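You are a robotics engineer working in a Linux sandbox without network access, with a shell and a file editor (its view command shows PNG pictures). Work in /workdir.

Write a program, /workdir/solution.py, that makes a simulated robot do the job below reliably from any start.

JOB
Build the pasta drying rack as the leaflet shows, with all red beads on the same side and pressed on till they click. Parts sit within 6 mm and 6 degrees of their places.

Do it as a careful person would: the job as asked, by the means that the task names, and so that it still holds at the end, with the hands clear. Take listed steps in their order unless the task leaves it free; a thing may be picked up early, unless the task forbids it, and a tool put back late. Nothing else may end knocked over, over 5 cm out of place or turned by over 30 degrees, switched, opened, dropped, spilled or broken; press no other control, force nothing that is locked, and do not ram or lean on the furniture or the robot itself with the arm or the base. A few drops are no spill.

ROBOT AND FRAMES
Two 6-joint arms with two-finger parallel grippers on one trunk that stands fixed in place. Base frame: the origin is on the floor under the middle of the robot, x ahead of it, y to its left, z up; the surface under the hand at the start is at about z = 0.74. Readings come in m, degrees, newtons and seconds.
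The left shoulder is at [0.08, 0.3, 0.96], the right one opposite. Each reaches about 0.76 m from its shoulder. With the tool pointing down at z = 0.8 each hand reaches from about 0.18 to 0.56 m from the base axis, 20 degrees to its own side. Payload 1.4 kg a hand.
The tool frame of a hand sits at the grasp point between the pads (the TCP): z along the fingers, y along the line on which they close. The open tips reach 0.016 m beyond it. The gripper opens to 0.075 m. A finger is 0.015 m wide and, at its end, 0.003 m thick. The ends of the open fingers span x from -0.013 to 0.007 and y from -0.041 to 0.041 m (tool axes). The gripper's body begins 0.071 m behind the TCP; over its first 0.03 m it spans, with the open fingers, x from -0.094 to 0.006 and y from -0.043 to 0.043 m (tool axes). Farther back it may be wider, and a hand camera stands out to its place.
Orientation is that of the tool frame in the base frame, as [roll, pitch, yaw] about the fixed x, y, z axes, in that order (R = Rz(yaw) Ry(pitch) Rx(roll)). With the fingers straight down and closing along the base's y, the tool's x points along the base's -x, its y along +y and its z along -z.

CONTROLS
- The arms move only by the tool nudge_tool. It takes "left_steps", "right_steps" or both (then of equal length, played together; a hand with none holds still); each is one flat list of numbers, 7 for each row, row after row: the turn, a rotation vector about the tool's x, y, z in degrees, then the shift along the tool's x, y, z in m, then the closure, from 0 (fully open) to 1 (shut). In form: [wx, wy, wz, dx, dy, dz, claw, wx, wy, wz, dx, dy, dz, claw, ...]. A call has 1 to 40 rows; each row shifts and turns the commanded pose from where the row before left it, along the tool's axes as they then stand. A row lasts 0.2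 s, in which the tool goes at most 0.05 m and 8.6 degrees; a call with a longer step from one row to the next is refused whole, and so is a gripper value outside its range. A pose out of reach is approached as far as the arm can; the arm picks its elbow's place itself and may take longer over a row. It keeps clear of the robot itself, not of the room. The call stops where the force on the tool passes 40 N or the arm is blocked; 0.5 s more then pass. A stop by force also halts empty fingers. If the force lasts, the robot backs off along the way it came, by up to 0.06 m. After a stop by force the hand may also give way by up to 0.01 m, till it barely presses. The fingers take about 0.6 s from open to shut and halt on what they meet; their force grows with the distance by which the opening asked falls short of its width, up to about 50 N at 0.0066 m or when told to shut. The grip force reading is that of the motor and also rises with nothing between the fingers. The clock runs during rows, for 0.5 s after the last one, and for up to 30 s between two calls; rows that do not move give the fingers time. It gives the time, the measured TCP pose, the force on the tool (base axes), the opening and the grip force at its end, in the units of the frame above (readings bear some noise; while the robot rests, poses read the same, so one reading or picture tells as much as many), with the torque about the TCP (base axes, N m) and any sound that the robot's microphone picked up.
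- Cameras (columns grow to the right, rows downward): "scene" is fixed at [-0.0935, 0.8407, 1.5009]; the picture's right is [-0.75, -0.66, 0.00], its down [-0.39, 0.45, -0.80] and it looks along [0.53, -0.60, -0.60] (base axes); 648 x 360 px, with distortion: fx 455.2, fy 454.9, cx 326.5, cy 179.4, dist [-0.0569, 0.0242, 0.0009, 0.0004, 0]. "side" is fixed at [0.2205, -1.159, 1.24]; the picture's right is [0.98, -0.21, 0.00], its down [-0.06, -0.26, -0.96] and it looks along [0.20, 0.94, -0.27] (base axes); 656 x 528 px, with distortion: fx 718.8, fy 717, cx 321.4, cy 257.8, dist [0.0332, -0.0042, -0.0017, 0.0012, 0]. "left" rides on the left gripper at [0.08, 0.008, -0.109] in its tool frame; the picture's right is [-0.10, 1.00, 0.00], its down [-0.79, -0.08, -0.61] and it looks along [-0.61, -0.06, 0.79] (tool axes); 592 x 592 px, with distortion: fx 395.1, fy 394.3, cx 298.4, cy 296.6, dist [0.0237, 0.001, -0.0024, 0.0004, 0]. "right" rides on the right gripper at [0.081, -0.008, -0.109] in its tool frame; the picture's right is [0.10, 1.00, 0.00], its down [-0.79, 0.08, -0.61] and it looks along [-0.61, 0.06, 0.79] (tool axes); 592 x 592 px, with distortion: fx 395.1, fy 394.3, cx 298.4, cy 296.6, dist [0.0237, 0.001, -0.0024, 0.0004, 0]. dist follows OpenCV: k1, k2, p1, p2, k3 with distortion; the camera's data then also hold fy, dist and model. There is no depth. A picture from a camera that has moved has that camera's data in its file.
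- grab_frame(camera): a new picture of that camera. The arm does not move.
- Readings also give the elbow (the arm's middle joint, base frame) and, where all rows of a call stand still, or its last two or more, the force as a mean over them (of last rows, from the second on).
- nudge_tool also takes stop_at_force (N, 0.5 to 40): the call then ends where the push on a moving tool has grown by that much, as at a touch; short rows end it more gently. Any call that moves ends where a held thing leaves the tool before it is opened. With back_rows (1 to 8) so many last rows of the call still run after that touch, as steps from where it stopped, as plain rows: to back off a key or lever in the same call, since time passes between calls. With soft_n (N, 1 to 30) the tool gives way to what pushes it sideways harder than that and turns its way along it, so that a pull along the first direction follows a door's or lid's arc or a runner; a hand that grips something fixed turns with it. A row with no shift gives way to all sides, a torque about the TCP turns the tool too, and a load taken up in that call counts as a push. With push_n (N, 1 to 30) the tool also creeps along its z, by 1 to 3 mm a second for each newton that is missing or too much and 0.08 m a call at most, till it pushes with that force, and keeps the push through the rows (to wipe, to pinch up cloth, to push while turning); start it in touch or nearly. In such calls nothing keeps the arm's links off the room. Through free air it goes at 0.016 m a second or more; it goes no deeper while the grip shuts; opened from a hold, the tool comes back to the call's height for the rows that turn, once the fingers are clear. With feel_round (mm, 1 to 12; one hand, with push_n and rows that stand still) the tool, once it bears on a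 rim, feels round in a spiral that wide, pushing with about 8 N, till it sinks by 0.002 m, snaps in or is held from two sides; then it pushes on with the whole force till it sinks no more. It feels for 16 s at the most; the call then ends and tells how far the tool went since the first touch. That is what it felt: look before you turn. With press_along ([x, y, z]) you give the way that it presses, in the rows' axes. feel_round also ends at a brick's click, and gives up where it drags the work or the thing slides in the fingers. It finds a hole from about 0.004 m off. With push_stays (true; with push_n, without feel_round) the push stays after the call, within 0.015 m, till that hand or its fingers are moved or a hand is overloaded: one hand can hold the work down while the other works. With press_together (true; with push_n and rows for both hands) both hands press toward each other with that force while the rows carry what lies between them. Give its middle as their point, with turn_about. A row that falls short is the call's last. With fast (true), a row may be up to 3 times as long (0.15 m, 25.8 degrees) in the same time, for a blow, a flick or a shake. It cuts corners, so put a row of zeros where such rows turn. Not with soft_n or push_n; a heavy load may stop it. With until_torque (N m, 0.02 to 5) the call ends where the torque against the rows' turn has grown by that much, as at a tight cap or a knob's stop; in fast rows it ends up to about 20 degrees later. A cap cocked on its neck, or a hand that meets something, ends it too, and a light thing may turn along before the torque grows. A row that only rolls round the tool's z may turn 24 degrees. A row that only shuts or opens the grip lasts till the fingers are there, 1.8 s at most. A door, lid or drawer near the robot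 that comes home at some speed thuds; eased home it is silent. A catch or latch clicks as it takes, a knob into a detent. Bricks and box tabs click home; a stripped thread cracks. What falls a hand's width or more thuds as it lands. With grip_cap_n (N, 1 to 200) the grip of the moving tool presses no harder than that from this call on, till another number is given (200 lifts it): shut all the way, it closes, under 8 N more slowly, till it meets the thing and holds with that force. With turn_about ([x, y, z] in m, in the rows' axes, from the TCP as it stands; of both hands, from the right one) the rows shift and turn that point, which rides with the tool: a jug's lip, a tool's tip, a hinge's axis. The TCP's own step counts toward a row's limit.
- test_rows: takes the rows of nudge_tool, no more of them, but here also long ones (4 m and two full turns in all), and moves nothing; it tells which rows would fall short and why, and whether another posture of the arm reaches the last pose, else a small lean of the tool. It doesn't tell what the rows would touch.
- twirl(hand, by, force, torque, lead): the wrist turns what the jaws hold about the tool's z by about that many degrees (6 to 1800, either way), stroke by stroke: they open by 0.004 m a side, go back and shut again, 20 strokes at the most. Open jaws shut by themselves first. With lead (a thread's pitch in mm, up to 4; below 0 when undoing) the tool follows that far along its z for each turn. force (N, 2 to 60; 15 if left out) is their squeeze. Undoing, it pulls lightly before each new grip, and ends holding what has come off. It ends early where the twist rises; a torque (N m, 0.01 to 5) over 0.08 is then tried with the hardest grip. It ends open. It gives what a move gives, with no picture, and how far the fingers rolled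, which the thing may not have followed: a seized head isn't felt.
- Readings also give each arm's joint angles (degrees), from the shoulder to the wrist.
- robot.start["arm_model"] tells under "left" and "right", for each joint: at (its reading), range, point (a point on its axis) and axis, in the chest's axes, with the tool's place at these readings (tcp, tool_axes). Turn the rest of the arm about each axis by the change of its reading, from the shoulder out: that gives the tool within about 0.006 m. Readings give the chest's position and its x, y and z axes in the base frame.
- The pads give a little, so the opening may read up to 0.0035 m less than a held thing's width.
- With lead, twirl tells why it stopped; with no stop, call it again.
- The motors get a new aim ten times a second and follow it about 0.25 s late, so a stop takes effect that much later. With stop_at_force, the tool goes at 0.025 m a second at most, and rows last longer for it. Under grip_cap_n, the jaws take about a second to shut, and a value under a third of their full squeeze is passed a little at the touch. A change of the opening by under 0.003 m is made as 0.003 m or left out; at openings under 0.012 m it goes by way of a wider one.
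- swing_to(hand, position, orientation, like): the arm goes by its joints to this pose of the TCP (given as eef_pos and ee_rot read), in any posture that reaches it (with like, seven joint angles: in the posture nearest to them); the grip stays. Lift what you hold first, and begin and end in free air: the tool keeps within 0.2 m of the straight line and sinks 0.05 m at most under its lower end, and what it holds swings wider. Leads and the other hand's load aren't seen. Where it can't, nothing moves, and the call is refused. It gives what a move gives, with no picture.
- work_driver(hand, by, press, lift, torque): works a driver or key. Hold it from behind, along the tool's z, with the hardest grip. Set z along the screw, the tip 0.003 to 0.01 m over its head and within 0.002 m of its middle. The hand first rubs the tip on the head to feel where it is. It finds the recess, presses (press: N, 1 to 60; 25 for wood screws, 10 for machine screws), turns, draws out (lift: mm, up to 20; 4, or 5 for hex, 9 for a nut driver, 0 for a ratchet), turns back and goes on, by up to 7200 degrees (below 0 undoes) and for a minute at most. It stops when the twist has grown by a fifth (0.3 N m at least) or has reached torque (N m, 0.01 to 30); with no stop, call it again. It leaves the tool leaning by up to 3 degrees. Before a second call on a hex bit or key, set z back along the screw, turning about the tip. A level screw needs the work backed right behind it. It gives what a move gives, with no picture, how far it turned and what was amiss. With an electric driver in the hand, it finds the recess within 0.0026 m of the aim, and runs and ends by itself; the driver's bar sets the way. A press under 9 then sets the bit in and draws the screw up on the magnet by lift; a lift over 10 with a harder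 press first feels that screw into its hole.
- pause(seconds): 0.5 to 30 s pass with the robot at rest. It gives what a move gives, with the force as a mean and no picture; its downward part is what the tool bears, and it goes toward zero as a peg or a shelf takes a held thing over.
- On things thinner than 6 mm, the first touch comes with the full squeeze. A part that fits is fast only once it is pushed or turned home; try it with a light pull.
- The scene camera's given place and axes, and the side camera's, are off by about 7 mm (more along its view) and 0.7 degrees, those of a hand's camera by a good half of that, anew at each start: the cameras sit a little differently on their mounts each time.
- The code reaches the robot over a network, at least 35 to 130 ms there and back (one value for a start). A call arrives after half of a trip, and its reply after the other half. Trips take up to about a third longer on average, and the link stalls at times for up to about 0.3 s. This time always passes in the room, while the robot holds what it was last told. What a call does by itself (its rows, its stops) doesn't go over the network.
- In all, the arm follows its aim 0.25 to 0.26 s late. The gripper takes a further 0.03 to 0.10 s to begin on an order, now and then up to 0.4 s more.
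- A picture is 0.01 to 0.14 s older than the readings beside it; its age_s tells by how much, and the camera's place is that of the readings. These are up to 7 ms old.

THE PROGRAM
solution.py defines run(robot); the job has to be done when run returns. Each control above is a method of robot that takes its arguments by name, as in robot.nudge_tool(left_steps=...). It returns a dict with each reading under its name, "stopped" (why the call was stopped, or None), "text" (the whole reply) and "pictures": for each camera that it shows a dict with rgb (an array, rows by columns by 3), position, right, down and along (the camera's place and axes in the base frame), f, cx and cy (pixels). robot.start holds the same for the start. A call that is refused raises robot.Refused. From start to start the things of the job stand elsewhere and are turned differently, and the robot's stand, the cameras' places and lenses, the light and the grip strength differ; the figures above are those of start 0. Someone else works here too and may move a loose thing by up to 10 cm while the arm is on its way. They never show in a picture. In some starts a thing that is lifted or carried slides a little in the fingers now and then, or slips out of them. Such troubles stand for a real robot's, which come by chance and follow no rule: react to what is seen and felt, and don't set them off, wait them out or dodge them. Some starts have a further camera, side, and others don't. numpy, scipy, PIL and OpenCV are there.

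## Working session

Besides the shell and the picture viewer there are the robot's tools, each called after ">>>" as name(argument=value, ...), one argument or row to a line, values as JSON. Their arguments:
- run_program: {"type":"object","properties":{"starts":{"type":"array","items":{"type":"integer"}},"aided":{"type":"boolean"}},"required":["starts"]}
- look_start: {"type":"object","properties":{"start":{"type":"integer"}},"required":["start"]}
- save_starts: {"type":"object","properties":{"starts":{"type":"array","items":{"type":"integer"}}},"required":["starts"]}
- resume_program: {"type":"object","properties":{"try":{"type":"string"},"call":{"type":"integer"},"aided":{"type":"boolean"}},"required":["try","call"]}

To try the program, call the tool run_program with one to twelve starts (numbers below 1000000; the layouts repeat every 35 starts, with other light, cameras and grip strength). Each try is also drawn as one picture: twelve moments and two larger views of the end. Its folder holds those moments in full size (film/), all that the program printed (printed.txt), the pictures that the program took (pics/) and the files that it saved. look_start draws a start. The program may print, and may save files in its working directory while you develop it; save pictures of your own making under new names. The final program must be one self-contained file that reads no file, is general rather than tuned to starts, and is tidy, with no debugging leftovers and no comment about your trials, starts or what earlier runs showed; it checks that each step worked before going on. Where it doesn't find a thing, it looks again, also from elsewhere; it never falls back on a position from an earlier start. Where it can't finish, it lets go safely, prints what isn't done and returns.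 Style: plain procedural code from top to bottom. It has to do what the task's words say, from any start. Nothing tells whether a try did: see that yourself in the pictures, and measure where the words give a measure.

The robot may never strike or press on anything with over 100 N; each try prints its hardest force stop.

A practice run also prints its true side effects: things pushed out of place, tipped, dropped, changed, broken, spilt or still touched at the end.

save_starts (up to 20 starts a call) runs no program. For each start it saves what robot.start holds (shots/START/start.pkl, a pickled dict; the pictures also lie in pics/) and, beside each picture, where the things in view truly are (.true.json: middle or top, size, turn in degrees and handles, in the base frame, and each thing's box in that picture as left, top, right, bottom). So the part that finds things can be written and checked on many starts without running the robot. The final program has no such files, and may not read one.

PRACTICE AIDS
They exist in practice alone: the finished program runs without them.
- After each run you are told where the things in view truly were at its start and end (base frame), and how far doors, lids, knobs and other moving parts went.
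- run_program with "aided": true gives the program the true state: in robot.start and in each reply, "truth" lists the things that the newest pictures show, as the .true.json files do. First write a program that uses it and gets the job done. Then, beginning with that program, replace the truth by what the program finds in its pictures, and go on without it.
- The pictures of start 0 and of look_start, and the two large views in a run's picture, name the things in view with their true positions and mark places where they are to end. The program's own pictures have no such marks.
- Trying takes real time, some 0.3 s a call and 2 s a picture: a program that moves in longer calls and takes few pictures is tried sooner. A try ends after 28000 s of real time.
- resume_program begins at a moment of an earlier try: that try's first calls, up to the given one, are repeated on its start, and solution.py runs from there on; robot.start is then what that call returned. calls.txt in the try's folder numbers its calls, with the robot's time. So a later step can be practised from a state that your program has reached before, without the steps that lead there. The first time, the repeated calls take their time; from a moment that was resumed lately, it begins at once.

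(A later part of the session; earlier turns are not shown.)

```bash
cd /workdir && cat src/l_foot.py src/o_rods.py
```

```text
# ---------------------------------------------------------------- the foot

def outline(half_x, half_y):
    """Balls along the edge of a flat thing."""
    return np.array([(x, y, 4, 0) for x in np.linspace(-half_x, half_x, 15) for y in np.linspace(-half_y, half_y, 9)
                     if abs(x) == half_x or abs(y) == half_y]) * MM


def on_the_table(name):
    """The blocks that a thing may meet when it is drawn over the table."""
    around = obstacles('left', family(name), False)
    return {key: around[key][1:] for key in ('into', 'half', 'round')} | {'arm': None}


def site_cost(T, around):
    """How awkward it is to build on a foot at T: the holes must be in reach, and the wrists need room at the parts."""
    x, y = T[:2, 3]
    bearing = math.atan2(y, x) / DEG
    beads, heads = (abs(apply(inverse(T), [where(name)[:3, 3] for name in names])) for names in (BEADS, RODS))
    gap = clearance(moved_balls(T, outline(134.3, 73.7)), around)
    return (math.exp((0.015 - gap) / 0.008) + math.exp((math.hypot(x, y) - 0.625) / 0.025)
            + math.exp((0.175 - beads[:, 1].min()) / 0.017) + math.exp((0.065 - length((heads[:, :2] - 0.115).clip(0)).min()) / 0.02)
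            + (((heading(T) - bearing + 12) % 180 - 90) / 12) ** 2 + ((bearing - 5) / 20) ** 2)


def drag_way(name, goal, edge):
    """Poses on a way over the table that keeps a thing clear of the others, or None."""
    around, start, ways = on_the_table(name), where(name), []
    turn = (heading(goal) - heading(start) + 180) % 360 - 180
    shares = np.linspace(0, 1, int(max(length((goal - start)[:2, 3]) / 0.006, abs(turn) / 2)) + 3)
    for bow in [np.zeros(2)] + list(state['random'].normal(size=(60, 2)) * 0.04):
        way = [on_table(*start[:2, 3] + (goal - start)[:2, 3] * share + bow * math.sin(share * math.pi), heading(start) + turn * share)
               for share in shares]
        room = [clearance(moved_balls(T, edge), around) for T in way]
        ways.append((min(min(room) - min(0.02, room[0], room[-1]), 0) - 0.02 * length(bow), way))
    spare, way = max(ways, key=lambda entry: entry[0])
    return way if spare > -0.008 else None


def draw(name, goal, grips, edge, opening):
    """Takes hold of a thing and draws it over the table toward a goal, as far as one grip allows.
    The grips are given as the tool's pose on the thing and the width between the fingers."""
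    options, ways = [], filter(None, (drag_way(name, goal @ rot_z(flip), edge) for flip in (0, 180)))
    for whole, share, hand, (grip, width) in itertools.product(ways, (1, 0.7, 0.4), HANDS, grips):
        way = whole[:math.ceil(len(whole) * share)]
        poses = [way[i] @ grip for i in np.linspace(0, len(way) - 1, 5).astype(int)] + [way[i] @ grip @ BACK for i in (0, -1)]
        options.append((len(whole) / 10 + 5 * (1 - share), hand, poses, (hand, grip, width, way)))
    hand, grip, width, way = choose(options, opening, [name])
    park(OTHER[hand])
    approach(hand, name, grip, opening, spread(2.5, [1.5, 3, 1.5]))
    pinch(hand, name, width)
    hold = inverse(where(name)) @ where(hand)
    attach(name, hand)
    try:
        glide(hand, [joints_for(hand, T @ hold)[0] for T in way[1:]])
    finally:
        let_go(hand, name, None, opening, where(hand) @ BACK)
        put_on_table(name, where(name), 6, 3)
    withdraw(hand)
    take_view(hand, name)
    watch([hand], name)


def set_up_foot():
    """Draws the foot to where both arms can work on the rack, if it does not stand well."""
    grips = [(shift(side * SOCKET * MM, 0, 0.045) @ rot_z(turn) @ rot_y(180 - pitch), 0.0386 if turn % 180 else 0.0524)
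             for side, turn, pitch in itertools.product((-1, 1), range(0, 360, 90), range(-30, 61, 10))]
    for _ in range(5):
        around, now = on_the_table('foot'), where('foot')
        sites = [on_table(x, y, math.atan2(y, x) / DEG + turn) for x in np.arange(0.46, 0.7, 0.01)
                 for y in np.arange(-0.3, 0.3, 0.01) for turn in (66, 72, 78, 84, 90)]
        costs = [site_cost(T, around) + length((T - now)[:2, 3]) * 2 for T in sites]
        log('site', round(site_cost(now, around), 2), round(min(costs), 2), sites[np.argmin(costs)][:2, 3], round(heading(sites[np.argmin(costs)])))
        if site_cost(now, around) < min(costs) + 0.7:
            return
        draw('foot', sites[np.argmin(costs)], grips, outline(134.3, 73.7), 0.072)


# ---------------------------------------------------------------- the rods

TIP = shift(ROD_TIP * MM, 0, 0)
HOME = ROD_TIP - HEAD_HALF      # how far the tip lies beyond the first crossbar's outer face in the end
HALFWAY, NEAR_SECOND, THROUGH = 100, 188, 228       # where the grip may be changed, and before and in the second crossbar


def bars():
    """The right upright and the left one."""
    return sorted(UPRIGHTS, key=lambda name: where(name)[1, 3])


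def hole(upright, index):
    """The mouth of a hole on a crossbar's right face, in the upright's frame, with x leading in. Hole 0 is farthest."""
    leftward = where(upright)[1, 0] > 0
    return rot_z(0 if leftward else 180) @ shift(-BAR_HALF * MM, HOLES[index] * MM, HOLE_HEIGHT * MM)


def rod_place(index, depth=HOME):
    """The pose of a rod whose tip is so many mm in, on the line through two holes."""
    first, second = (where(name) @ hole(name, index) for name in bars())
    x = unit(second[:3, 3] - first[:3, 3])
    y = unit(np.cross(first[:3, 2], x))
    return pose(np.c_[x, y, np.cross(x, y)], first[:3, 3]) @ shift((depth - ROD_TIP) * MM, 0, 0)


def rod_in(index):
    """The rod that is meant for a hole."""
    return next((name for name in RODS if frames[name].get('hole') == index), None)


def depth_of(name):
    return HOME + miss_of(name, rod_place(frames[name]['hole']))[0]


def rod_at(name, depth):
    return rod_place(frames[name]['hole'], depth) @ rot_x(frames[name]['spin'])


def shaken(times):
    """Allows for the rack and its parts having been pushed about, with the rods still in their holes."""
    for name, share in (('foot', 0.4), (UPRIGHTS[0], 1), (UPRIGHTS[1], 1)):
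        loosen(name, times * share)
    for name in RODS:
        if frames[name].get('bars') == 2 and not carrier(name):
            loosen(name, times * 0.5)
            for upright, along in zip(bars(), (HEAD_HALF, HEAD_HALF + 2 * SOCKET)):
                insist(name, upright, hole(upright, frames[name]['hole']) @ shift(0, 0, -0.4 * MM),
                       spread([1e3, 0.5, 0.5], 1e4), shift(along * MM, 0, 0))


def lay_rod(name, depth, unsure):
    """Takes in that a rod lies in its two holes, at a depth that is so many mm unsure."""
    put(name, bars()[1], inverse(where(bars()[1])) @ rod_place(frames[name]['hole'], depth), spread([unsure, 20, 20], [0, 5, 5]))
    set_play(name, spread([2, 0.3, 0.3], [0, 0.3, 0.3]), TIP)
    shaken(0)


def threading(index, last):
    """For each spin of the hand about the rod: the rod's poses on its way in, up to a depth."""
    places = [rod_place(index, depth) for depth in (-35, last / 2, last)]
    return {spin: [T @ rot_x(spin) for T in places] for spin in range(-120, 11, 10)}


def rod_grip(pitch, spin=0, along=-3):
    return rot_x(spin) @ shift(along * MM, 0, 0.003) @ rot_y(180 - pitch)


def grasp_rod(name, grip):
    approach('right', name, grip, 0.033, spread([1.2, 1, 1.2], [1.5, 2, 1]))
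    pinch('right', name, 0.023 if grip[0, 3] < HEAD_HALF * MM else 0.012)
    clasp('right', name, grip, False)
    insist(name, 'right', inverse(grip) @ TIP, spread([50, 1, 50], 50), TIP)


def take_rod(index):
    """Takes a rod by its head, or by its shaft where the head lies too near the trunk."""
    options, loose = [], [rod_in(index)] if rod_in(index) else [name for name in RODS if 'hole' not in frames[name]]
    for last, along, extra in ((THROUGH, -3, 0), (HALFWAY, -3, 2), (HALFWAY, 80, 2.5), (HALFWAY, 120, 3)):
        ways = threading(index, last)
        for name, pitch, spin in itertools.product(loose, range(-10, 51, 5), ways):
            grip, T = rod_grip(pitch, 0, along), where(name)
            poses = [T @ grip, T @ grip @ BACK, raised(T, 0.04) @ grip] + [U @ grip for U in ways[spin]]
            options.append((extra + abs(pitch - 35) / 40 - T[1, 3], 'right', poses, (name, grip)))
    name, grip = choose(options, 0.033)
    grasp_rod(name, grip)
    frames[name].update(hole=index, bars=0)
    slide('right', raised(where('right'), 0.04))
    watch(['right'], name)


def view_tip(name, times=1):
    """Takes the left camera to where it sees a held rod's tip and the next hole."""
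    ahead = [holding(name, rod_at(name, depth)) for depth in np.linspace(depth_of(name) - 25, HOME, 5)]
    arms['left']['closure'] = 1.0
    take_view('left', name, bars()[frames[name]['bars']], TIP, spread([1.5, 0.5, 0.5], 1), ahead, times)


def check_rod(name, pushed):
    """Looks at a held rod and the next hole. Before a push, it looks from more sides till the tip's place is sure."""
    passed = frames[name]['bars']
    upright, rubbed = bars()[min(passed, 1)], max(pushed, 0.25 * passed)
    loosen(name, 0.4 * rubbed)
    shaken(rubbed)
    watch(HANDS[::-1], name, upright)
    for _ in range(0 if pushed else 2):
        log('  doubt', (doubt(name, upright, TIP)[1:3] / MM).round(1))
        if length(doubt(name, upright, TIP)[1:3]) < 0.75 * MM:
            break
        view_tip(name, 0.1)
        watch(['left'], name, upright)


def advance(name, depth, new_view=False):
    slide('right', holding(name, rod_at(name, depth)), 0.006)
    if new_view:
        view_tip(name)
    check_rod(name, 0.7)
    log('  at', depth, miss_of(name, rod_at(name, depth) @ TIP, TIP).round(1))
    if length(miss_of(name, rod_at(name, depth))[:3]) > 13:
        raise Failed('the %s is stuck' % name)


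def leave_rod(name):
    """Lets go of a rod that is through one crossbar or both."""
    depth, passed = min(HOME, depth_of(name)), frames[name]['bars']
    way_out = shift(*-where(name)[:3, 0] * 0.04) @ where('right') if passed == 2 else where('right') @ BACK
    let_go('right', name, bars()[0], 0.033, way_out)
    if passed == 2:
        lay_rod(name, depth, 1.5)
    else:
        set_play(name, spread([2, 0.5, 0.5], [0, 3, 3]), shift((ROD_TIP - depth + BAR_HALF) * MM, 0, 0))
        loosen(name, 2)
    withdraw('right')


def start_rod(name):
    """Puts a held rod through the first crossbar, and leaves it there if the grip does not suit the rest of the way."""
    by_head = inverse(frames[name]['pose'])[0, 3] < 2 * HEAD_HALF * MM
    frames[name]['spin'], last = choose([(extra, 'right', [holding(name, T) for T in way], (spin, last))
                                         for last, extra in ((HALFWAY, 2), (THROUGH, 0))[:1 + by_head]
                                         for spin, way in threading(frames[name]['hole'], last).items()], 0.033)
    log('spin', frames[name]['spin'], last)
    before = holding(name, rod_at(name, -35))
    go('right', before, [holding(name, rod_at(name, depth)) for depth in (last / 2, last)])
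    view_tip(name)
    check_rod(name, 1)
    arms['right']['way out'] = before
    enter('right', name, TIP, lambda: rod_at(name, 0) @ TIP, lambda pushed: check_rod(name, pushed))
    advance(name, 30)
    advance(name, HALFWAY)
    frames[name]['bars'] = 1
    if last == HALFWAY:
        leave_rod(name)


def retake_rod(name):
    """Takes the head of a rod that hangs in the first crossbar, and brings the rod into line."""
    watch(HANDS[::-1], name)
    frames[name]['spin'] = miss_of(name, rod_place(frames[name]['hole']))[3]
    places = [where(name), rod_at(name, NEAR_SECOND), rod_at(name, THROUGH)]
    grips = [(abs(pitch - 40) / 40, rod_grip(pitch, spin)) for pitch in range(20, 71, 10) for spin in range(-90, 91, 10)]
    grasp_rod(name, choose([(cost, 'right', [places[0] @ grip @ BACK] + [T @ grip for T in places], grip)
                            for cost, grip in grips], 0.033, [name]))
    view_tip(name)
    check_rod(name, 0.5)
    slide('right', holding(name, where(name) @ shift(min(0, NEAR_SECOND - depth_of(name)) * MM, 0, 0)), 0.004)
    advance(name, depth_of(name))


def finish_rod(name):
    """Puts a rod that is through the first crossbar through the second one, and leaves it there."""
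    if not carrier(name):
        retake_rod(name)
    advance(name, NEAR_SECOND, True)
    enter('right', name, TIP, lambda: rod_at(name, 2 * SOCKET) @ TIP, lambda pushed: check_rod(name, pushed))
    frames[name]['bars'] = 2
    around, fingers = obstacles('right'), hand_balls(arms['right']['width'])
    advance(name, max(depth for depth in range(THROUGH, HOME + 3) if depth == THROUGH
                      or gaps(moved_balls(holding(name, rod_at(name, depth)), fingers), around).min() > -0.003))
    leave_rod(name)


def head_grip(index):
    """The tool's pose on the head of a rod in the rack, in the rod's frame: as nearly in line as the arm allows."""
    options, T = [], rod_place(index)
    for pitch, spin in itertools.product(range(40, 91, 10), range(-150, 31, 15)):
        grip = rot_x(spin) @ shift(-0.009, 0, 0.002) @ rot_y(180 - pitch)
        poses = [T @ shift(-0.004, 0, 0) @ grip, T @ grip @ BACK, T @ shift(-0.05, 0, 0) @ grip]
        options.append((press_cost('right', poses[0], T[:3, 0]), 'right', poses, grip))
    return choose(options, 0.032)


def is_home(index, allowed):
    """Whether a rod's head is surely within so many mm of the crossbar."""
    return HOME - depth_of(rod_in(index)) + doubt(rod_in(index), bars()[0])[0] / MM < allowed


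def push_home(index, allowed):
    """Pushes a rod's head against the crossbar with the fingertips, unless it is seen to be within so many mm of it."""
    name, grip = rod_in(index), head_grip(index)
    tips = apply(grip, [-0.002, 0, 0.016])

    def tool_for(beyond):
        return rod_place(index, HOME + beyond - HEAD_HALF) @ shift(*-tips) @ grip

    for beyond in (3, 5, 7, None):
        shaken(1)
        take_view('left', name, bars()[0], np.eye(4), spread([0.5, 3, 3], 5), [tool_for(7)])
        watch(['left'], name, bars()[0])
        log('home', index, miss_of(name, rod_place(index)).round(1), round(doubt(name, bars()[0])[0] / MM, 1))
        if is_home(index, allowed):
            return
        if beyond is None:
            raise Failed('the %s does not go home' % name)
        arms['right']['closure'] = 0.95
        go('right', tool_for(-45), [tool_for(0)])
        watch(['right'], name, bars()[0])
        arms['right']['way out'] = tool_for(-45)
        slide('right', tool_for(beyond), 0.004)
        withdraw('right')
        lay_rod(name, HOME - 1, 5)


def push_back(indices, allowed):
    """Pushes back the rods that have crept out while the rack was worked on."""
    for index in indices:
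        if not is_home(index, allowed):
            push_home(index, allowed)


def fit_rod(index):
    """Threads a rod through both crossbars."""
    if not in_hand(RODS) and not (rod_in(index) and frames[rod_in(index)]['bars']):
        take_rod(index)
    name = rod_in(index)
    if frames[name]['bars'] == 0:
        start_rod(name)
    if frames[name]['bars'] == 1:
        finish_rod(name)
    push_home(index, 6)
    push_back(range(index), 9)
```

```bash
cd /workdir && cat src/f_vision.py src/j_looking.py
```

```text
# ---------------------------------------------------------------- fitting shapes to pictures

JITTER = spread(0.3, 0.07)      # errors that all things in one picture share, as a shift of the camera


def take_picture(camera, reply=None):
    rgb = (reply or state['robot'].grab_frame(camera=camera))['pictures'][camera]['rgb']
    return {'camera': camera + ' camera', 'lens': state['lenses'][camera], 'rgb': rgb, 'posture': posture(),
            'tones': np.sqrt(rgb.astype(np.float32) + 10) * 10}


def hues(picture):
    """The picture without its light and shade, for the shiny tray."""
    logs = np.log(picture['rgb'].astype(np.float32) + 10)
    return dict({key: picture[key] for key in ('camera', 'lens', 'rgb', 'posture')},
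                tones=cv2.GaussianBlur(logs - logs.mean(2, keepdims=True), (0, 0), 0.8) * 150)


def project(lens, points):
    depth = np.maximum(points[..., 2], 1e-3)
    x, y = (points[..., 0] / depth).clip(-1.5, 1.5), (points[..., 1] / depth).clip(-1.5, 1.5)
    k1, k2, p1, p2, k3 = lens['dist']
    r = x * x + y * y
    gain = 1 + r * (k1 + r * (k2 + r * k3))
    return np.stack([lens['f'] * (x * gain + 2 * p1 * x * y + p2 * (r + 2 * x * x)) + lens['cx'],
                     lens['fy'] * (y * gain + p1 * (r + 2 * y * y) + 2 * p2 * x * y) + lens['cy']], -1)


def in_picture(lens, pixels):
    return ((pixels > 4) & (pixels < np.array(lens['size']) - 5)).all(-1)


def hand_screens(T, width):
    fingers = [(T @ shift(0, side * width / 2, 0), part) for side in (-1, 1) for part in FINGERS[side]]
    return fingers + [(T, part) for part in HAND_BODY]


def robot_screens(hands=HANDS):
    """The parts of the robot that can hide things: solids with their poses, and balls."""
    placed = [entry for hand in hands for entry in hand_screens(where(hand), arms[hand]['width'])]
    placed += [(np.eye(4), part) for part in ROOM[1:]]
    balls = [link_balls(links(hand, true_joints(hand))) for hand in hands]
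    return placed, np.vstack([np.zeros((0, 4))] + balls)


def screens_of(names):
    return [(where(name), part) for name in names for part in solids(frames[name]['shape'])]


def behind_balls(points, eye, balls):
    rays, centres = points - eye, balls[:, :3] - eye
    share = (rays @ centres.T / (rays * rays).sum(1)[:, None]).clip(0, 1)
    return length(share[..., None] * rays[:, None] - centres) < balls[:, 3]


def hidden(points, eye, placed, balls=np.zeros((0, 4))):
    out = behind_balls(points, eye, balls).any(1)
    if not placed:
        return out
    bounds = np.array([np.r_[apply(T, part['middle']), length(part['half'])] for T, part in placed])
    for (T, part), near in zip(placed, behind_balls(points, eye, bounds).T):
        near &= ~out
        if near.any():
            normals = part['planes'][:, :3] @ T[:3, :3].T
            height = (points[near] - T[:3, 3]) @ normals.T + part['planes'][:, 3] + 3e-4
            rise = (eye - points[near]) @ normals.T
            share = -height / np.where(abs(rise) < 1e-9, 1e-9, rise)
            out[near] = np.where(rise < 0, share, 0).max(1).clip(0) < np.where(rise >= 0, share, 1).min(1).clip(None, 1)
    return out


def edge_points(shape, T, lens, gap=4):
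    """Points on the outline and creases of a shape at T in the camera, and the edges' directions there."""
    edges, eye = np.vstack([part['edges'] for part in shape]), inverse(T)[:3, 3]
    first, second = (((eye - edges[:, :3]) * edges[:, i:i + 3]).sum(1) > 0 for i in (6, 9))
    edges = edges[(first != second) | (first & (edges[:, 12] > 0))]
    if not len(edges):
        return np.zeros((0, 3)), np.zeros((0, 3))
    along, ray = edges[:, 3:6] - edges[:, :3], (edges[:, :3] + edges[:, 3:6]) / 2 - eye
    ends = np.cumsum(np.r_[0, length(np.cross(along, ray)) / (ray * ray).sum(1) * lens['f']])
    marks = np.interp(np.arange(0.1, ends[-1], max(gap, ends[-1] / 700)), ends, np.arange(len(ends)))
    index = marks.astype(int)
    return edges[index, :3] + (marks - index)[:, None] * along[index], unit(along[index])


def edge_pixels(lens, T, points, directions):
    """Pixels of edge points, the edges' normals there, and how the pixels move with the thing's twist."""
    pixels = project(lens, apply(T, points))
    slopes = np.stack([(project(lens, apply(T, points + step * 1e-5)) - pixels) / 1e-5 for step in np.eye(3)], -1)
    tangents = unit(np.einsum('nak,nk->na', slopes, directions))
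    return pixels, tangents[:, ::-1] * [-1, 1], np.concatenate([slopes, np.cross(points[:, None], slopes)], 2)


def visible_edges(picture, poses, rest, balls):
    """For things at poses in the camera: their edge points that nothing hides."""
    camera, out = where(picture['camera']), {}
    placed = rest + [(camera @ T, part) for name, T in poses.items() for part in solids(frames[name]['shape'])]
    for name, T in poses.items():
        points, directions = edge_points(frames[name]['shape'], T, picture['lens'])
        seen = in_picture(picture['lens'], project(picture['lens'], apply(T, points)))
        seen[seen] = ~hidden(apply(camera @ T, points[seen]), camera[:3, 3], placed, balls)
        if name in RODS:        # the edge of a rod does not show against another rod
            others = screens_of(rod for rod in RODS if rod != name and rod in things())
            seen[seen] = ~hidden(apply(camera, apply(T, points[seen]) * 3), camera[:3, 3], others)
        if seen.sum() >= 8:
            out[name] = points[seen], directions[seen]
    return out


def nearest_edges(picture, pixels, normals, reach):
    """How far along each normal the likeliest edge lies, and how strong it is."""
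    if 'sharp' not in picture:
        picture['sharp'] = cv2.GaussianBlur(picture['tones'], (0, 0), 0.7)
    steps, profile = np.arange(-reach - 1, reach + 1.01, 0.5), 0
    for aside in (-1.5, 0, 1.5):
        at = ((pixels + aside * normals[:, ::-1] * [-1, 1])[:, None] + steps[:, None] * normals[:, None]).astype(np.float32)
        profile = profile + cv2.remap(picture['sharp'], at, None, cv2.INTER_LINEAR, borderMode=cv2.BORDER_REPLICATE) / 3
    slope = length(profile[:, 2:] - profile[:, :-2])
    before, here, after, steps = slope[:, :-2], slope[:, 1:-1], slope[:, 2:], steps[2:-2]
    score = np.where((here >= before) & (here > after) & (here > 2), np.sqrt(here) * np.exp(-(steps / reach) ** 2), 0)
    best = np.arange(len(pixels)), score.argmax(1)
    a, b, c = before[best], here[best], after[best]
    return steps[best[1]] + 0.25 * (a - c) / np.minimum(a - 2 * b + c, -1e-6), np.where(score[best] > 0, b, 0)


def edge_maps(picture, blur):
    """At half size, for eight directions of the normal: how much of an edge there is near each pixel."""
    if blur not in picture:
        if blur == 0:
            soft = cv2.GaussianBlur(picture['tones'], (0, 0), 1.2)
            x, y = (cv2.Sobel(soft, cv2.CV_32F, i, 1 - i, scale=0.125) for i in (1, 0))
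            xx, xy, yy = (cv2.resize(cv2.transform(v, np.ones((1, 3))), None, fx=0.5, fy=0.5, interpolation=cv2.INTER_AREA)
                          for v in (x * x, x * y, y * y))
            across = [np.sqrt(abs(xx * math.cos(a) ** 2 + xy * math.sin(2 * a) + yy * math.sin(a) ** 2))
                      for a in np.arange(8) * math.pi / 8]
            picture[0] = np.array([across[i] - across[i - 4] - 0.3 for i in range(8)]).clip(0, 3) / 3
        else:
            picture[blur] = np.array([cv2.GaussianBlur(layer, (0, 0), blur / 2) for layer in edge_maps(picture, 0)])
    return picture[blur]


def rough_fit(picture, pixels, normals, slopes, within):
    """Searches the unknowns (each of deviation 1) for the place where most edges agree, coarse to fine."""
    telling = length(np.einsum('na,nam->nm', normals, slopes)).clip(0.3, 10)
    keep = state['random'].choice(len(pixels), 260, p=telling / telling.sum())
    pixels, normals, slopes = pixels[keep], normals[keep], slopes[keep]
    sizes, axes = np.linalg.eigh(np.einsum('nam,nak->mk', slopes, slopes) / len(pixels))
    sizes, slopes = np.sqrt(sizes.clip(1e-6)), (slopes @ axes).astype(np.float32)
    layer = np.round(np.arctan2(normals[:, 1], normals[:, 0]) * 8 / math.pi).astype(int) % 8
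    best, searched = np.zeros((1, len(sizes))), np.zeros(len(sizes), bool)
    for blur in (6, 3, 3, 1.5, 1.5):
        if blur < min(sizes.max(), within):
            wanted = sizes > blur / 2
            reach = np.where(searched, np.minimum(1, blur * 1.2 / sizes), np.minimum(1.3, within / sizes)) * wanted
            tries = np.repeat(best, (1500 if searched.any() else 4000) // len(best), 0)
            tries = np.vstack([best, tries + state['random'].normal(size=tries.shape) * reach]).astype(np.float32)
            maps = edge_maps(picture, blur)
            x, y = (((pixels[:, i] + 0.5 + tries @ slopes[:, i].T) / 2).astype(int).clip(0, maps.shape[2 - i] - 1) for i in (0, 1))
            score = maps[layer, y, x].mean(1) * (1 - 0.006 * (tries ** 2).sum(1))
            best, searched = tries[np.argsort(-score)[:20]], searched | wanted
    return axes @ best[0]


def fit(picture, names, within=100):
    """Fits things to a picture within what the belief allows. Tells the share of each one's edges that
    are found, and gives the step of the unknowns and the loss of covariance that the fit stands for."""
    names = [name for name in names if not frames[name]['lost']]
    if not names:
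        return {}, None, None
    links_to = [relative(name, picture['camera']) for name in names]
    H = np.vstack([J for _, J in links_to])
    jitter = np.vstack([adjoint(inverse(T)) for T, _ in links_to]) * JITTER
    sizes, axes = np.linalg.eigh(H @ state['cov'] @ H.T + jitter @ jitter.T)
    sizes = np.sqrt(sizes.clip(1e-12))
    moves = dict(zip(names, (axes * sizes).reshape(len(names), 6, -1)))
    robot, balls = robot_screens()
    rest = robot + screens_of(name for name in things() if name not in names)
    found = np.zeros(len(sizes))
    for reach in (0, 5, 3, 2, 1.5, 1.5):
        poses = {name: T @ from_twist(moves[name] @ found) for name, (T, _) in zip(names, links_to)}
        if reach in (0, 5, 2):
            edges = visible_edges(picture, poses, rest, balls)
        if not edges:
            return {}, None, None
        parts = [edge_pixels(picture['lens'], poses[name], *edges[name]) for name in edges]
        pixels, normals = (np.vstack([part[i] for part in parts]) for i in (0, 1))
        slopes = np.vstack([part[2] @ moves[name] for part, name in zip(parts, edges)])
        owner = np.repeat(np.arange(len(parts)), [len(part[0]) for part in parts])
        if reach == 0:
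            found = rough_fit(picture, pixels, normals, slopes, within)
            continue
        offset, strength = nearest_edges(picture, pixels, normals, reach)
        slopes, step = np.einsum('na,nam->nm', normals, slopes), np.zeros(len(found))
        trust = (np.minimum(strength, 8) / 8) ** 2 / (0.6 ** 2 * np.maximum(1, np.bincount(owner) / 20))[owner]
        for width in (reach / 2, reach / 3, reach / 4, reach / 4):
            weight = trust / (1 + ((offset - slopes @ step) / width) ** 2)
            information = slopes.T @ (slopes * weight[:, None]) + np.eye(len(found))
            step = np.linalg.solve(information, slopes.T @ (weight * offset) - found)
        found = found + step
    agrees = (abs(offset - slopes @ step) < 0.7) & (strength > 0)
    shares = {name: (agrees[owner == i].mean(), (owner == i).sum()) for i, name in enumerate(edges)}
    gain = state['cov'] @ H.T @ (axes / sizes)
    return shares, gain @ found, gain @ (np.eye(len(found)) - np.linalg.inv(information)) @ gain.T


def overall(shares):
    return sum(share * count for share, count in shares.values()) / (sum(count for _, count in shares.values()) + 5)


def observe(picture, names, least=0.5, within=100):
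    """Takes what a picture shows of these things into the belief. Gives the shares of the first fit."""
    shares, step, loss = fit(picture, names, within)
    good = [name for name, (share, _) in shares.items() if share >= least]
    if overall(shares) < least - 0.1:
        return {name: (0, count) for name, (_, count) in shares.items()}
    if good and len(good) < len(shares):
        shares.update(observe(picture, good, least, within))
    elif good:
        correct(step)
        state['cov'] = state['cov'] - loss
    return shares


# ---------------------------------------------------------------- looking

KINDS = ('foot', 'cradle', 'leaflet', 'holder', 'strip', 'tray')
LOOKOUTS = {'right': [[7, -22, 103, 79, 17, 23], [-24, -5, 102, 43, 39, -85], [8, 1, 90, 69, 39, -96],
                      [-10, -25, 108, 72, 33, 5], [11, -1, 98, 69, 49, 67], [-15, -5, 100, 70, 15, -60]],
            'left': [[21, -25, 110, 77, -32, 31], [-24, -24, 103, 70, 8, -57], [-12, -18, 103, 73, 14, -55],
                     [22, -14, 102, 70, -13, 63], [29, -4, 111, 68, -57, -95], [24, -4, 90, 73, 2, 60]]}


def follow(pictures, names, watched):
    """Takes in pictures. A watched thing that fits badly is sought farther off. Tells which ones are seen."""
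    def points_of(name, seen):
        return sum(seen[part][1] for part in family(name) if part in seen)

    def share_of(name, shares):
        weights = np.array([1 - 20 / (points_of(name, seen) + 20) for seen in shares])
        return weights @ [overall({part: seen[part] for part in family(name) if part in seen}) for seen in shares] / max(sum(weights), 0.1)

    for name in watched:
        loosen(name, 0.05)
    before, loosened = snapshot(), []
    first = [observe(picture, names) for picture in pictures]
    best = first, snapshot()
    for name, times in itertools.product(watched, (1, 4)):
        old, points = share_of(name, best[0]), [points_of(name, seen) for seen in first]
        if old < 0.66 and any(points):
            restore(before)
            for entry in loosened + [(name, times)]:
                loosen(*entry)
            shares = [observe(pictures[i], names) for i in np.argsort(points)[::-1]]
            if share_of(name, shares) > max(0.5, old + 0.13 + 0.02 * times):
                best, loosened = (shares, snapshot()), loosened + [(name, times)]
    restore(best[1])
    return [name for name in watched if share_of(name, best[0]) >= 0.42]


def look(cameras, names):
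    """Takes pictures of these things, with what they stand on and what stands there too. Tells which are seen."""
    pictures, watched = list(map(take_picture, cameras)), list(dict.fromkeys(part for name in names for part in lineage(name)))
    seen = follow(pictures, [name for name in fitted() if lineage(name)[0] in watched], [name for name in watched if name != 'tray'])
    return seen + follow(list(map(hues, pictures)), ['tray'], ['tray']) if 'tray' in watched else seen


def leave_start(hand):
    """Takes a hand out from among the things, the way that leaves it the most room."""
    start, around, balls = where(hand), obstacles(hand, other=False), hand_balls(0.075)

    def merit(goal):
        path, room = straight(hand, start, goal, 0.01)
        return np.mean([min(0.04, clearance(arm_balls(hand, q, balls), around)) for q in path]) - (room < 3)

    ways = unit(state['random'].normal(size=(150, 3)) + [-0.7, 0, 0.3])
    slide(hand, max((shift(*way * 0.07) @ start for way in sorted(ways, key=lambda way: way[0])), key=merit))


def survey():
    """Finds all things from postures high above the table, and with them the errors of arms and cameras."""
    pictures = [take_picture(camera, state['robot'].start) for camera in state['lenses'] if camera not in HANDS]
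    for hand, wanted in (('right', KINDS[:4]), ('left', KINDS), ('right', KINDS)):
        if hand == 'left':
            leave_start(hand)
        elif wanted == KINDS and all(kind in frames for kind in KINDS):
            break
        arms[hand]['closure'] = 1.0
        for count, q in enumerate(LOOKOUTS[hand], 1):
            travel(hand, np.array(q, float), 0.04)
            pictures.append(take_picture(hand))
            if hand == 'left':
                observe(pictures[-1], fitted())
            for kind in KINDS if count >= 3 else ():
                if kind not in frames:
                    find(kind, pictures)
            if count >= 3 and all(kind in frames for kind in wanted):
                break
        travel(hand, PARK[hand], 0.04)
    missing = [kind for kind in KINDS if kind not in frames]
    if missing:
        raise Failed('not found: ' + ', '.join(missing))


def view_rows(hand, q, names):
    """What a look from these joint angles would tell, as rows of measurements of deviation 1."""
    now, lens = arms[hand]['q'], state['lenses'][hand]
    arms[hand]['q'] = q - joint_errors(hand, q)
    picture, (robot, balls) = {'camera': hand + ' camera', 'lens': lens}, robot_screens()
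    links_to = {name: relative(name, hand + ' camera') for name in names}
    edges = visible_edges(picture, {name: T for name, (T, _) in links_to.items()},
                          robot + screens_of(name for name in things() if name not in names), balls)
    arms[hand]['q'] = now
    rows = [np.zeros((1, len(state['cov'])))]
    for name, (points, directions) in edges.items():
        _, normals, slopes = edge_pixels(lens, links_to[name][0], points, directions)
        slopes = np.einsum('na,nam->nm', normals, slopes) / (0.6 * max(1, len(points) / 20) ** 0.5)
        rows.append(np.linalg.qr(slopes, 'r') @ links_to[name][1])
    return np.vstack(rows)


def doubt_left(H, rows):
    shared = H @ state['cov'] @ rows.T
    return np.trace(H @ state['cov'] @ H.T - shared @ np.linalg.solve(rows @ state['cov'] @ rows.T + np.eye(len(rows)), shared.T))


def take_view(hand, name, other=None, point=np.eye(4), tolerance=spread(1, 1), keep_clear=(), times=1):
    """Takes a hand's camera to where it tells best how a frame on one thing lies, or lies to another thing, after
    they have moved by so many times their play. The other hand must stay free to go through the poses in keep_clear."""
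    random, second, names = state['random'], OTHER[hand], [name, other] if other else [name]
    target, around, tool = (where(name) @ point)[:3, 3], obstacles(hand), tool_balls(hand)
    for T in keep_clear:
        around['arm'] = np.vstack([around['arm'], moved_balls(T, tool_balls(second))[::-2],
                                   link_balls(links(second, joints_for(second, T)[0]))[::2]])
    views, now = [], true_joints(hand)
    for _ in range(5000):
        way = unit(random.normal(size=3) + unit(target - SHOULDER[hand][:3, 3]) + [0, 0, -0.5])
        side = unit(np.cross(way, random.normal(size=3)))
        eye = pose(np.c_[np.cross(side, way), side, way], target - way * random.uniform(0.15, 0.35))
        q, room = joints_for(hand, eye @ rot_y(17) @ rot_x(random.uniform(-15, 15)) @ shift(-0.08, 0, 0.109))
        if room > 5 and clearance(arm_balls(hand, q, tool), around) > 0.035:
            views.append(q)
        if len(views) == 90:
            break
    views += [now] * int(clearance(arm_balls(hand, now, tool), around) > 0.025)
    saved = snapshot()
    loosen(name, times)
    if other:
        loosen(frames[other]['parent'] or other, times)
    for arm in arms.values():
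        passing = np.arange(6, 12) + arm['place'].start
        state['cov'][passing, passing] += (PASSING * times) ** 2
    H = adjoint(inverse(point)) @ relative(name, other)[1] / tolerance[:, None]
    known = view_rows(second, true_joints(second), names) / 2
    costs = [doubt_left(H, np.vstack([known, view_rows(hand, q, names)])) * (1 + length((q - now) * LEVERS)) for q in views]
    restore(saved)
    for index in np.argsort(costs)[:3]:
        try:
            return None if views[index] is now else travel(hand, views[index])
        except NoWay:
            pass
    raise Failed('the %s camera has no view of the %s' % (hand, name))
```

```bash
cd /workdir && cat src/i_finding.py src/m_uprights.py src/n_tray.py
```

```text
# ---------------------------------------------------------------- finding things by their colours
# A pattern is a list of groups of points (mm) that should have a colour, or should not. Its first
# point is the one that is put on pixels of that colour.

COLOURS = {'table': (0, 0, 0.05, 0.07), 'dark': (0.35, -0.22, 0.15, 0.15), 'light': (0.03, -0.19, 0.12, 0.1),
           'red': (0.8, 0.07, 0.27, 0.16), 'pale': (-0.08, 0.19, 0.1, 0.11)}   # against the table's, and deviations
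LEAN = rot_y(29.5)


def grid(xs, ys, zs):
    return list(itertools.product(xs, ys, zs))


def ring(half_x, half_y, z):
    return (grid(np.linspace(-0.8, 0.8, 5) * half_x, (-half_y, half_y), [z])
            + grid((-half_x, half_x), np.linspace(-0.8, 0.8, 4) * half_y, [z]))


BEAD_PLACES = (27, -27, 81, -81, 135, -135)
PATTERNS = {
    'foot': [('dark', True, [(0, 0, 18)] + ring(127, 67, 18)), ('dark', True, grid((-60, -20, 20, 60), (-35, 0, 35), [18])),
             ('dark', False, ring(155, 92, 12))],
    'cradle': [('light', True, grid((0, -55, 55), (20, -20, 60, -60, 100, -100), [23])),
               ('dark', True, grid((-80, -30, 30, 80), (-80, -40, 0, 40, 80), [16])),
               ('light', True, grid([-127], [y + side for y in HOLES for side in (-7, 7)], [27]) + grid([112], HOLES, [23])),
               ('dark', False, ring(115, 140, 10))],
    'holder': [('dark', True, grid((32, -32), [0], range(50, 200, 20))),
               ('dark', True, grid((32, -32), (-110, -80, -40, 40, 80, 110), [215])),
               ('light', True, ring(52, 50, 12) + grid((32, -32), (-20, 20), [24])), ('dark', False, ring(80, 80, 0))],
    'strip': [('red', True, grid(BEAD_PLACES, [0], [17])), ('red', False, grid(range(-162, 163, 54), (-10, 10), [10]))],
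    'tray': [('pale', True, [(0, 0, 10)] + ring(66, 43, 10)), ('table', True, ring(95, 72, 10))],
    'leaflet': [('pale', True, apply(LEAN, grid([0], (0, -200, -140, -70, 70, 140, 200), (8, 292))
                                     + grid([0], (-202, 202), (50, 100, 150, 200, 250)))),
                ('pale', False, apply(LEAN, grid([0], (-180, -90, 0, 90, 180), (-15, 315))
                                      + grid([0], (-225, 225), (150, 200, 250))))]}


def colour_maps(picture):
    """For each colour: how well each pixel agrees with it, or -1 where it is hidden."""
    logs = np.log(cv2.blur(picture['rgb'], (3, 3)).astype(np.float32) + 10)
    chroma, table = logs[..., ::2] - logs[..., 1:2], np.array([0.15, -0.23])
    some = chroma[::4, ::4].reshape(-1, 2)
    for width in (0.06, 0.04, 0.03, 0.02):
        weight = np.exp(-(length(some - table) / width) ** 2 / 2) + 1e-9
        table = np.clip(weight @ some / weight.sum(), [0.07, -0.33], [0.25, -0.15])
    lens, camera = picture['lens'], where(picture['camera'])
    x, y = np.meshgrid(*(np.arange(4, size, 8.0) for size in lens['size']))
    rays = np.stack([(x - lens['cx']) / lens['f'], (y - lens['cy']) / lens['fy'], 1 + 0 * x], -1).reshape(-1, 3) @ camera[:3, :3].T
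    ends = camera[:3, 3] + rays * ((TABLE + 0.06 - camera[2, 3]) / np.minimum(rays[:, 2:], -0.2))
    mask = hidden(ends, camera[:3, 3], *robot_screens()).reshape(x.shape)
    mask = cv2.resize(mask.astype(np.uint8), lens['size'], interpolation=cv2.INTER_NEAREST)
    mask[[0, -1]] = mask[:, [0, -1]] = 1
    return {name: np.where(mask, -1, np.exp(-length((chroma - table - colour[:2]) / colour[2:]) ** 4 / 4)).astype(np.float32)
            for name, colour in COLOURS.items()}


def best_match(picture, pattern):
    """The score and the pose on the table at which a pattern agrees best with a picture."""
    if 'colours' not in picture:
        picture['colours'] = colour_maps(picture)
    back, lens, random = inverse(where(picture['camera'])), picture['lens'], state['random']
    anchor = np.array(pattern[0][2][0]) * MM

    def values(tries, colour, points):
        cos, sin = np.cos(tries[:, 2:] * DEG), np.sin(tries[:, 2:] * DEG)
        x, y, z = (np.array(points) * MM - anchor).T
        places = np.stack([tries[:, :1] + cos * x - sin * y, tries[:, 1:2] + sin * x + cos * y, TABLE + anchor[2] + z + 0 * cos], -1)
        pixels = (project(lens, apply(back, places)) + 0.5).astype(int).clip(0, np.array(lens['size']) - 1)
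        return picture['colours'][colour][pixels[..., 1], pixels[..., 0]]

    def scores(tries, stride):
        out = 1
        for colour, wanted, points in pattern:
            value = values(tries, colour, points[::stride if len(points) > 8 else 1])
            out = out * np.where(value < 0, 0.3 if wanted else 0.7, value if wanted else 1 - value).mean(1)
        return out

    tries = np.array(grid(np.arange(0.05, 1.0, 0.005), np.arange(-0.8, 0.85, 0.005), [0]))
    tries = tries[values(tries, pattern[0][0], pattern[0][2][:1])[:, 0] > 0.5]
    known = hidden(tries + [0, 0, TABLE + anchor[2]], inverse(back)[:3, 3], screens_of(things()))
    tries = random.permutation(tries[~known])[:1200]
    if not len(tries):
        return 0, np.eye(4)
    tries = (tries[:, None] + np.arange(0, 360, 12)[:, None] * [0, 0, 1]).reshape(-1, 3)
    tries[:, 2] += random.uniform(-6, 6, len(tries))
    score = scores(tries, 3)
    for keep, step in ((150, 8), (60, 5), (30, 3), (10, 1.5)):
        tries = np.repeat(tries[np.argsort(-score)[:keep]], 2400 // keep, 0)
        tries[1:] += random.normal(size=(len(tries) - 1, 3)) * step * [MM, MM, 0.6]
        score = scores(tries, 1)
    return score.max(), on_table(*tries[score.argmax()]) @ shift(-anchor[0], -anchor[1], 0)


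RODS, BEADS = (['%s %d' % (kind, i) for i in range(6)] for kind in ('rod', 'bead'))
UPRIGHTS = ['upright 0', 'upright 1']


def put_on_table(name, T, mm, degrees, shape=None):
    put(name, None, on_table(*T[:2, 3], heading(T)), spread([mm, mm, 0.5], [0.05, 0.05, degrees]), shape)
    set_play(name, spread([3, 3, 0], [0, 0, 1.5]))


def put_found(kind, T):
    """Sets a thing on the table with all that lies in it."""
    shape = {'foot': FOOT, 'cradle': CRADLE, 'holder': HOLDER, 'strip': STRIP, 'tray': TRAY, 'leaflet': None}[kind]
    if kind == 'strip' and T[1, 0] > 0:
        T = T @ rot_z(180)      # the beads' bores face right
    put_on_table(kind if shape else 'stand', T, 60, 10, shape)
    if kind == 'cradle':
        for name, y in zip(RODS, HOLES):
            put(name, kind, shift(-127 * MM, y * MM, 23 * MM), spread([2, 0.6, 1], [0, 0.15, 0.25]), ROD)
    if kind == 'holder':
        for name, x in zip(UPRIGHTS, (-32, 32)):
            put(name, kind, shift(x * MM, 0, 12 * MM), spread([1, 1, 0.5], [2, 2, 2]), UPRIGHT)
    if kind == 'strip':
        for name, x in zip(BEADS, sorted(BEAD_PLACES)):
            put(name, kind, shift(x * MM, 0, 17 * MM), spread([2, 0.7, 0.4], [0, 0.5, 2]), BEAD)
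    if kind == 'leaflet':
        put(kind, 'stand', LEAN, spread(2, 1), LEAFLET)


def fitted():
    return [name for name in things() if name not in ('strip', 'tray')]


def in_view(picture, names):
    """How many edge points of these things a picture should show."""
    set_posture(picture['posture'])
    back, (robot, balls) = inverse(where(picture['camera'])), robot_screens()
    rest = robot + screens_of(name for name in things() if name not in names)
    return sum(len(points) for points, _ in visible_edges(picture, {name: back @ where(name) for name in names}, rest, balls).values())


def stands_free(name):
    """Whether a thing keeps out of the other things."""
    balls = moved_balls(where(name), shape_balls(frames[name]['shape'][:1]))
    return clearance(balls, obstacles('left', family(name), False)) > -0.008


def borne_out(name, first, pictures, within):
    """Fits a thing with all on it to one picture, then to those that show it best. Tells the share of edges found."""
    names, shares = [part for part in family(name) if part in things() and part != 'strip'], {}
    for i in range(5):
        picture = pictures[0] if i else first
        set_posture(picture['posture'])
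        seen = observe(hues(picture) if name == 'tray' else picture, names, 0.5, 100 if i else within)
        shares.update({(i, part): share for part, share in seen.items()})
        if overall(shares) < 0.45:
            break
        rest = [(in_view(other, names), other) for other in pictures if other is not picture]
        pictures = [other for count, other in sorted(rest, key=lambda entry: -entry[0]) if count > 40]
        if not pictures:
            break
    return overall(shares) * (1 if i else 0.85)


def best_guess(name, guesses, place, pictures, within):
    """Tries guesses (weight, picture, pose) of where a thing is, and keeps the best. Tells whether one held."""
    before, now = snapshot(), posture()
    best = 0.55, before
    for weight, first, T in guesses:
        if best[0] < 0.72:
            restore(before)
            place(T)
            merit = weight * borne_out(name, first, pictures, within)
            if merit > best[0] and stands_free(name):
                best = merit, snapshot()
    restore(best[1])
    set_posture(now)
    log('guess', name, round(best[0], 2), where(name)[:3, 3].round(3) if name in frames else '')
    return best[1] is not before


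def colour_guesses(pattern, pictures):
    before, matches = snapshot(), []
    for picture in pictures:
        set_posture(picture['posture'])
        matches.append(best_match(picture, pattern) + (picture,))
    restore(before)
    matches.sort(key=lambda match: -match[0])
    return [(min(1, score / 0.5) ** 0.3, picture, T) for score, T, picture in matches[:4] if score > 0.3]


def find(kind, pictures):
    """Looks for a thing by its colours, and tells whether its edges bear the find out."""
    return best_guess(kind, colour_guesses(PATTERNS[kind], pictures), lambda T: put_found(kind, T), pictures, 6)


def find_near(name, pictures):
    """Looks for a thing with all that is on it around the place where it was."""
    offsets = sorted((offset for offset in grid(*[np.linspace(-0.09, 0.09, 5)] * 2, [0]) if length(offset) < 0.12), key=length)
    guesses = [(1, picture, shift(*offset) @ where(name)) for offset in offsets for picture in pictures[-3:]]
    return best_guess(name, guesses, lambda T: put_on_table(name, T, 25, 8), pictures, 100)


# ---------------------------------------------------------------- the uprights

def socket(side):
    """The seat in the foot's right socket (-1) or left one (1)."""
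    return shift(math.copysign(SOCKET * MM, side * where('foot')[1, 0]), 0, PLATE_TOP * MM)


def socket_poses(side, flip, grip):
    seat = where('foot') @ socket(side) @ rot_z(flip)
    return [seat @ grip, seat @ grip @ BACK, raised(seat, 0.06) @ grip]


def take_upright(side):
    options = []
    for name, hand, turn, along, pitch, flip in itertools.product(UPRIGHTS, HANDS, (90, -90), np.arange(0, 0.1, 0.015),
                                                                  range(10, 91, 10), (0, 180)):
        if frames[name]['parent'] != 'foot':
            grip = shift(0, 0, 0.217) @ rot_z(turn) @ shift(-along, 0, 0) @ rot_y(180 - pitch)
            poses = [where(name) @ grip, where(name) @ grip @ BACK, raised(where(name), 0.05) @ grip]
            options.append((along * 25, hand, poses + socket_poses(side, flip, grip), (name, hand, grip)))
    name, hand, grip = choose(options, 0.036)
    approach(hand, name, grip, 0.036, spread([2, 0.8, 2], [1, 3, 1]))
    pinch(hand, name, 0.016)
    clasp(hand, name, grip, True)
    slide(hand, holding(name, where(name) @ shift(0, 0, 0.05)))
    watch([hand], name)
    return name


def fit_upright(side):
    """Stands an upright in a socket."""
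    name = in_hand(UPRIGHTS) or take_upright(side)
    hand = carrier(name)
    eye, grip = OTHER[hand], inverse(frames[name]['pose'])
    seat = socket(side) @ rot_z(choose([(0, hand, socket_poses(side, flip, grip), flip) for flip in (0, 180)], 0.036))

    def above(height):
        return where('foot') @ seat @ shift(0, 0, height * MM)

    go(hand, holding(name, above(60)), [holding(name, above(0)) @ BACK])
    take_view(eye, name, 'foot', np.eye(4), spread([1, 1, 3], 2), [holding(name, above(0)) @ BACK])
    watch([eye, hand], name, 'foot')
    arms[hand]['way out'] = holding(name, above(60))
    slide(hand, holding(name, above(45)), 0.005)
    for height in (42, 37, 32, 26, 12, 0, -6):
        if height > 20:
            settle(hand, above(height), spread([0.6, 0.6, 1.5], 1), frames[name]['pose'])
        else:
            slide(hand, holding(name, above(height)), 0.004)
        watch([eye], name, 'foot')
        log(' ', height, miss_of(name, above(0)).round(1))
        if miss_of(name, above(max(height, 0)))[2] > 9:
            raise Failed('the %s is caught on its socket' % name)
    if miss_of(name, above(0))[2] > 4:
        raise Failed('the %s does not go down' % name)
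    let_go(hand, name, 'foot', 0.036, where(hand) @ BACK)
    set_play(name, spread(0.5, [1, 1, 1.5]))
    loosen(name, 1)
    withdraw(hand)
    watch([eye, hand], name, 'foot')
    miss = miss_of(name, above(0))
    log('upright', miss.round(1))
    if abs(miss).max() > 3.5:
        raise Failed('the %s does not stand in its socket' % name)
    insist(name, 'foot', seat, spread(0.3, 0.5))
    set_play(name, spread(0.15, 0.4))


# ---------------------------------------------------------------- the tray

TILTS = (0, 8, 16, 24)      # far from the shoulder the hand has to lean, and the tray tips with it


def tray_grips():
    """Grips on the tray's walls, each with how much its weight twists it between the pads."""
    for wall, across in zip((0, 90, 180, 270), (54.5, 77.5) * 2):
        for along, turn, pitch in itertools.product((0, -25, 25), (0, 180), range(-30, 61, 10)):
            tips = rot_z(wall) @ shift(along * MM, across * MM, (7.5 + 0.08 * abs(pitch)) * MM) @ rot_z(turn)
            yield tips @ rot_y(180 - pitch) @ shift(0, 0, -0.015), abs(along) / 50 + across / 100


def tipped(grip, tilt, height=0):
    """A turn of the tray that lifts its far side, about a line so many mm up the gripped wall."""
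    x, y, _ = grip[:3, 1] * (grip[:3, 1] @ grip[:3, 3])
    wall = round(math.atan2(-x, y) / math.pi * 2) * 90
    hinge = rot_z(wall) @ shift(0, (78 if wall % 180 else 55) * MM, height * MM)
    return hinge @ rot_x(-tilt) @ inverse(hinge)


def tray_place(flip=0, out=0, height=0):
    """The tray's pose so many mm toward the robot from its place, and above it."""
    return where('foot') @ shift(0, math.copysign(out * MM, -where('foot')[0, 1]), (PLATE_TOP + height) * MM) @ rot_z(flip)


def laying(hand, grips):
    """Options for the way to lay the tray down, for each of these grips."""
    for flip in (0, 180):
        places = [tray_place(flip, out, height) for out, height in ((0, 4), (0, 45), (50, 45), (90, 45), (150, 45))]
        for grip, tilt in itertools.product(grips, TILTS):
            yield tilt / 12, hand, list(places @ (tipped(grip, tilt) @ grip)), (flip, tilt)


def bring_tray_near():
    """Draws the tray to a free place in front of the left shoulder, with a long wall toward it."""
    around, edge, now = on_the_table('tray'), outline(78, 55), where('tray')
    sites = {(reach, bearing): raised(SHOULDER['left'], TABLE - 0.96) @ rot_z(bearing) @ shift(reach, 0, 0) @ rot_z(90)
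             for reach in np.arange(0.36, 0.6, 0.02) for bearing in range(-40, 50, 3)}

    def cost(key):
        gap = clearance(moved_balls(sites[key], edge), around)
        return math.exp((0.02 - gap) / 0.01) + math.exp((key[0] - 0.48) / 0.04) + 4 * length((sites[key] - now)[:2, 3])

    draw('tray', sites[min(sites, key=cost)], [(grip, 0.002) for grip, _ in tray_grips()], edge, 0.02)


def taking_tray():
    """Options for a grip that takes the tray from where it is and can lay it on the foot."""
    T = where('tray')
    for (grip, twist), hand in itertools.product(tray_grips(), HANDS):
        leans = [(tilt, tipped(grip, tilt, 13)) for tilt in TILTS]
        leans = [(tilt, lean) for tilt, lean in leans if joints_for(hand, T @ lean @ grip)[1] > 2]
        for (tilt, lean), (cost, _, poses, _) in itertools.product(leans, laying(hand, [grip]) if leans else ()):
            taking = [raised(T, 0.004) @ lean @ grip, T @ lean @ grip @ BACK, raised(T, 0.05) @ lean @ grip]
            yield twist + cost + tilt / 12, hand, taking + poses, (hand, grip, lean, tilt)


def take_tray():
    for most in (4, 5, 6, np.inf):
        try:
            hand, grip, lean, tilt = choose(taking_tray(), 0.02, ['tray'], most)
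            break
        except NoWay:
            if most == np.inf or frames['tray']['parent']:
                raise
            bring_tray_near()
    log('tilt', tilt)
    approach(hand, 'tray', lean @ grip, 0.02, spread([3, 2, 2], [1.5, 3, 1.5]))
    pinch(hand, 'tray', 0.002)
    frames['tray']['pose'] = frames['tray']['pose'] @ lean
    clasp(hand, 'tray', grip, True)
    slide(hand, raised(where(hand), 0.05))
    watch([hand], 'tray')


def place_tray():
    """Lays the tray on the middle of the foot."""
    if not in_hand(['tray']):
        take_tray()
    hand = carrier('tray')
    eye, grip = OTHER[hand], inverse(frames['tray']['pose'])
    flip, tilt = choose(laying(hand, [grip]), 0.02)
    log('tilt', tilt)

    def tray_at(out, height):
        return tray_place(flip, out, height) @ tipped(grip, tilt)

    way = [holding('tray', tray_at(out, height)) for out, height in ((150, 45), (70, 45), (0, 45), (0, 0))]
    go(hand, way[0], way)
    watch([hand], 'tray')
    slide(hand, holding('tray', tray_at(0, 45)), 0.007)
    arms[hand]['way out'] = where(hand)
    for height in (40, 10, 2, -2):
        watch([hand], 'tray', 'foot')
        log(' ', height, miss_of('tray', tray_at(0, 0)).round(1))
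        slide(hand, holding('tray', tray_at(0, height)), 0.005)
        if height > 0:
            settle(hand, tray_at(0, height), spread([1.2, 1.2, 2], 1.2), frames['tray']['pose'])
    let_go(hand, 'tray', 'foot', 0.015 + tilt / 4000, raised(where(hand), 0.04))
    frames['tray']['pose'] = frames['tray']['pose'] @ tipped(grip, -tilt)
    set_play('tray', spread([3, 3, 0], [0, 0, 1.5]))
    loosen('tray', 1)
    insist('tray', 'foot', inverse(where('foot')) @ tray_place(flip), spread([50, 50, 0.3], [0.2, 0.2, 50]))
    withdraw(hand)
    watch([hand], 'tray')
    take_view(eye, 'tray', 'foot')
    watch([eye], 'tray')
    miss = miss_of('tray', tray_place(flip))
    log('tray', miss.round(1))
    if length(miss[:2]) > 3.5 or abs(miss[5]) > 3.5:
        raise Failed('the tray is off the middle')
```

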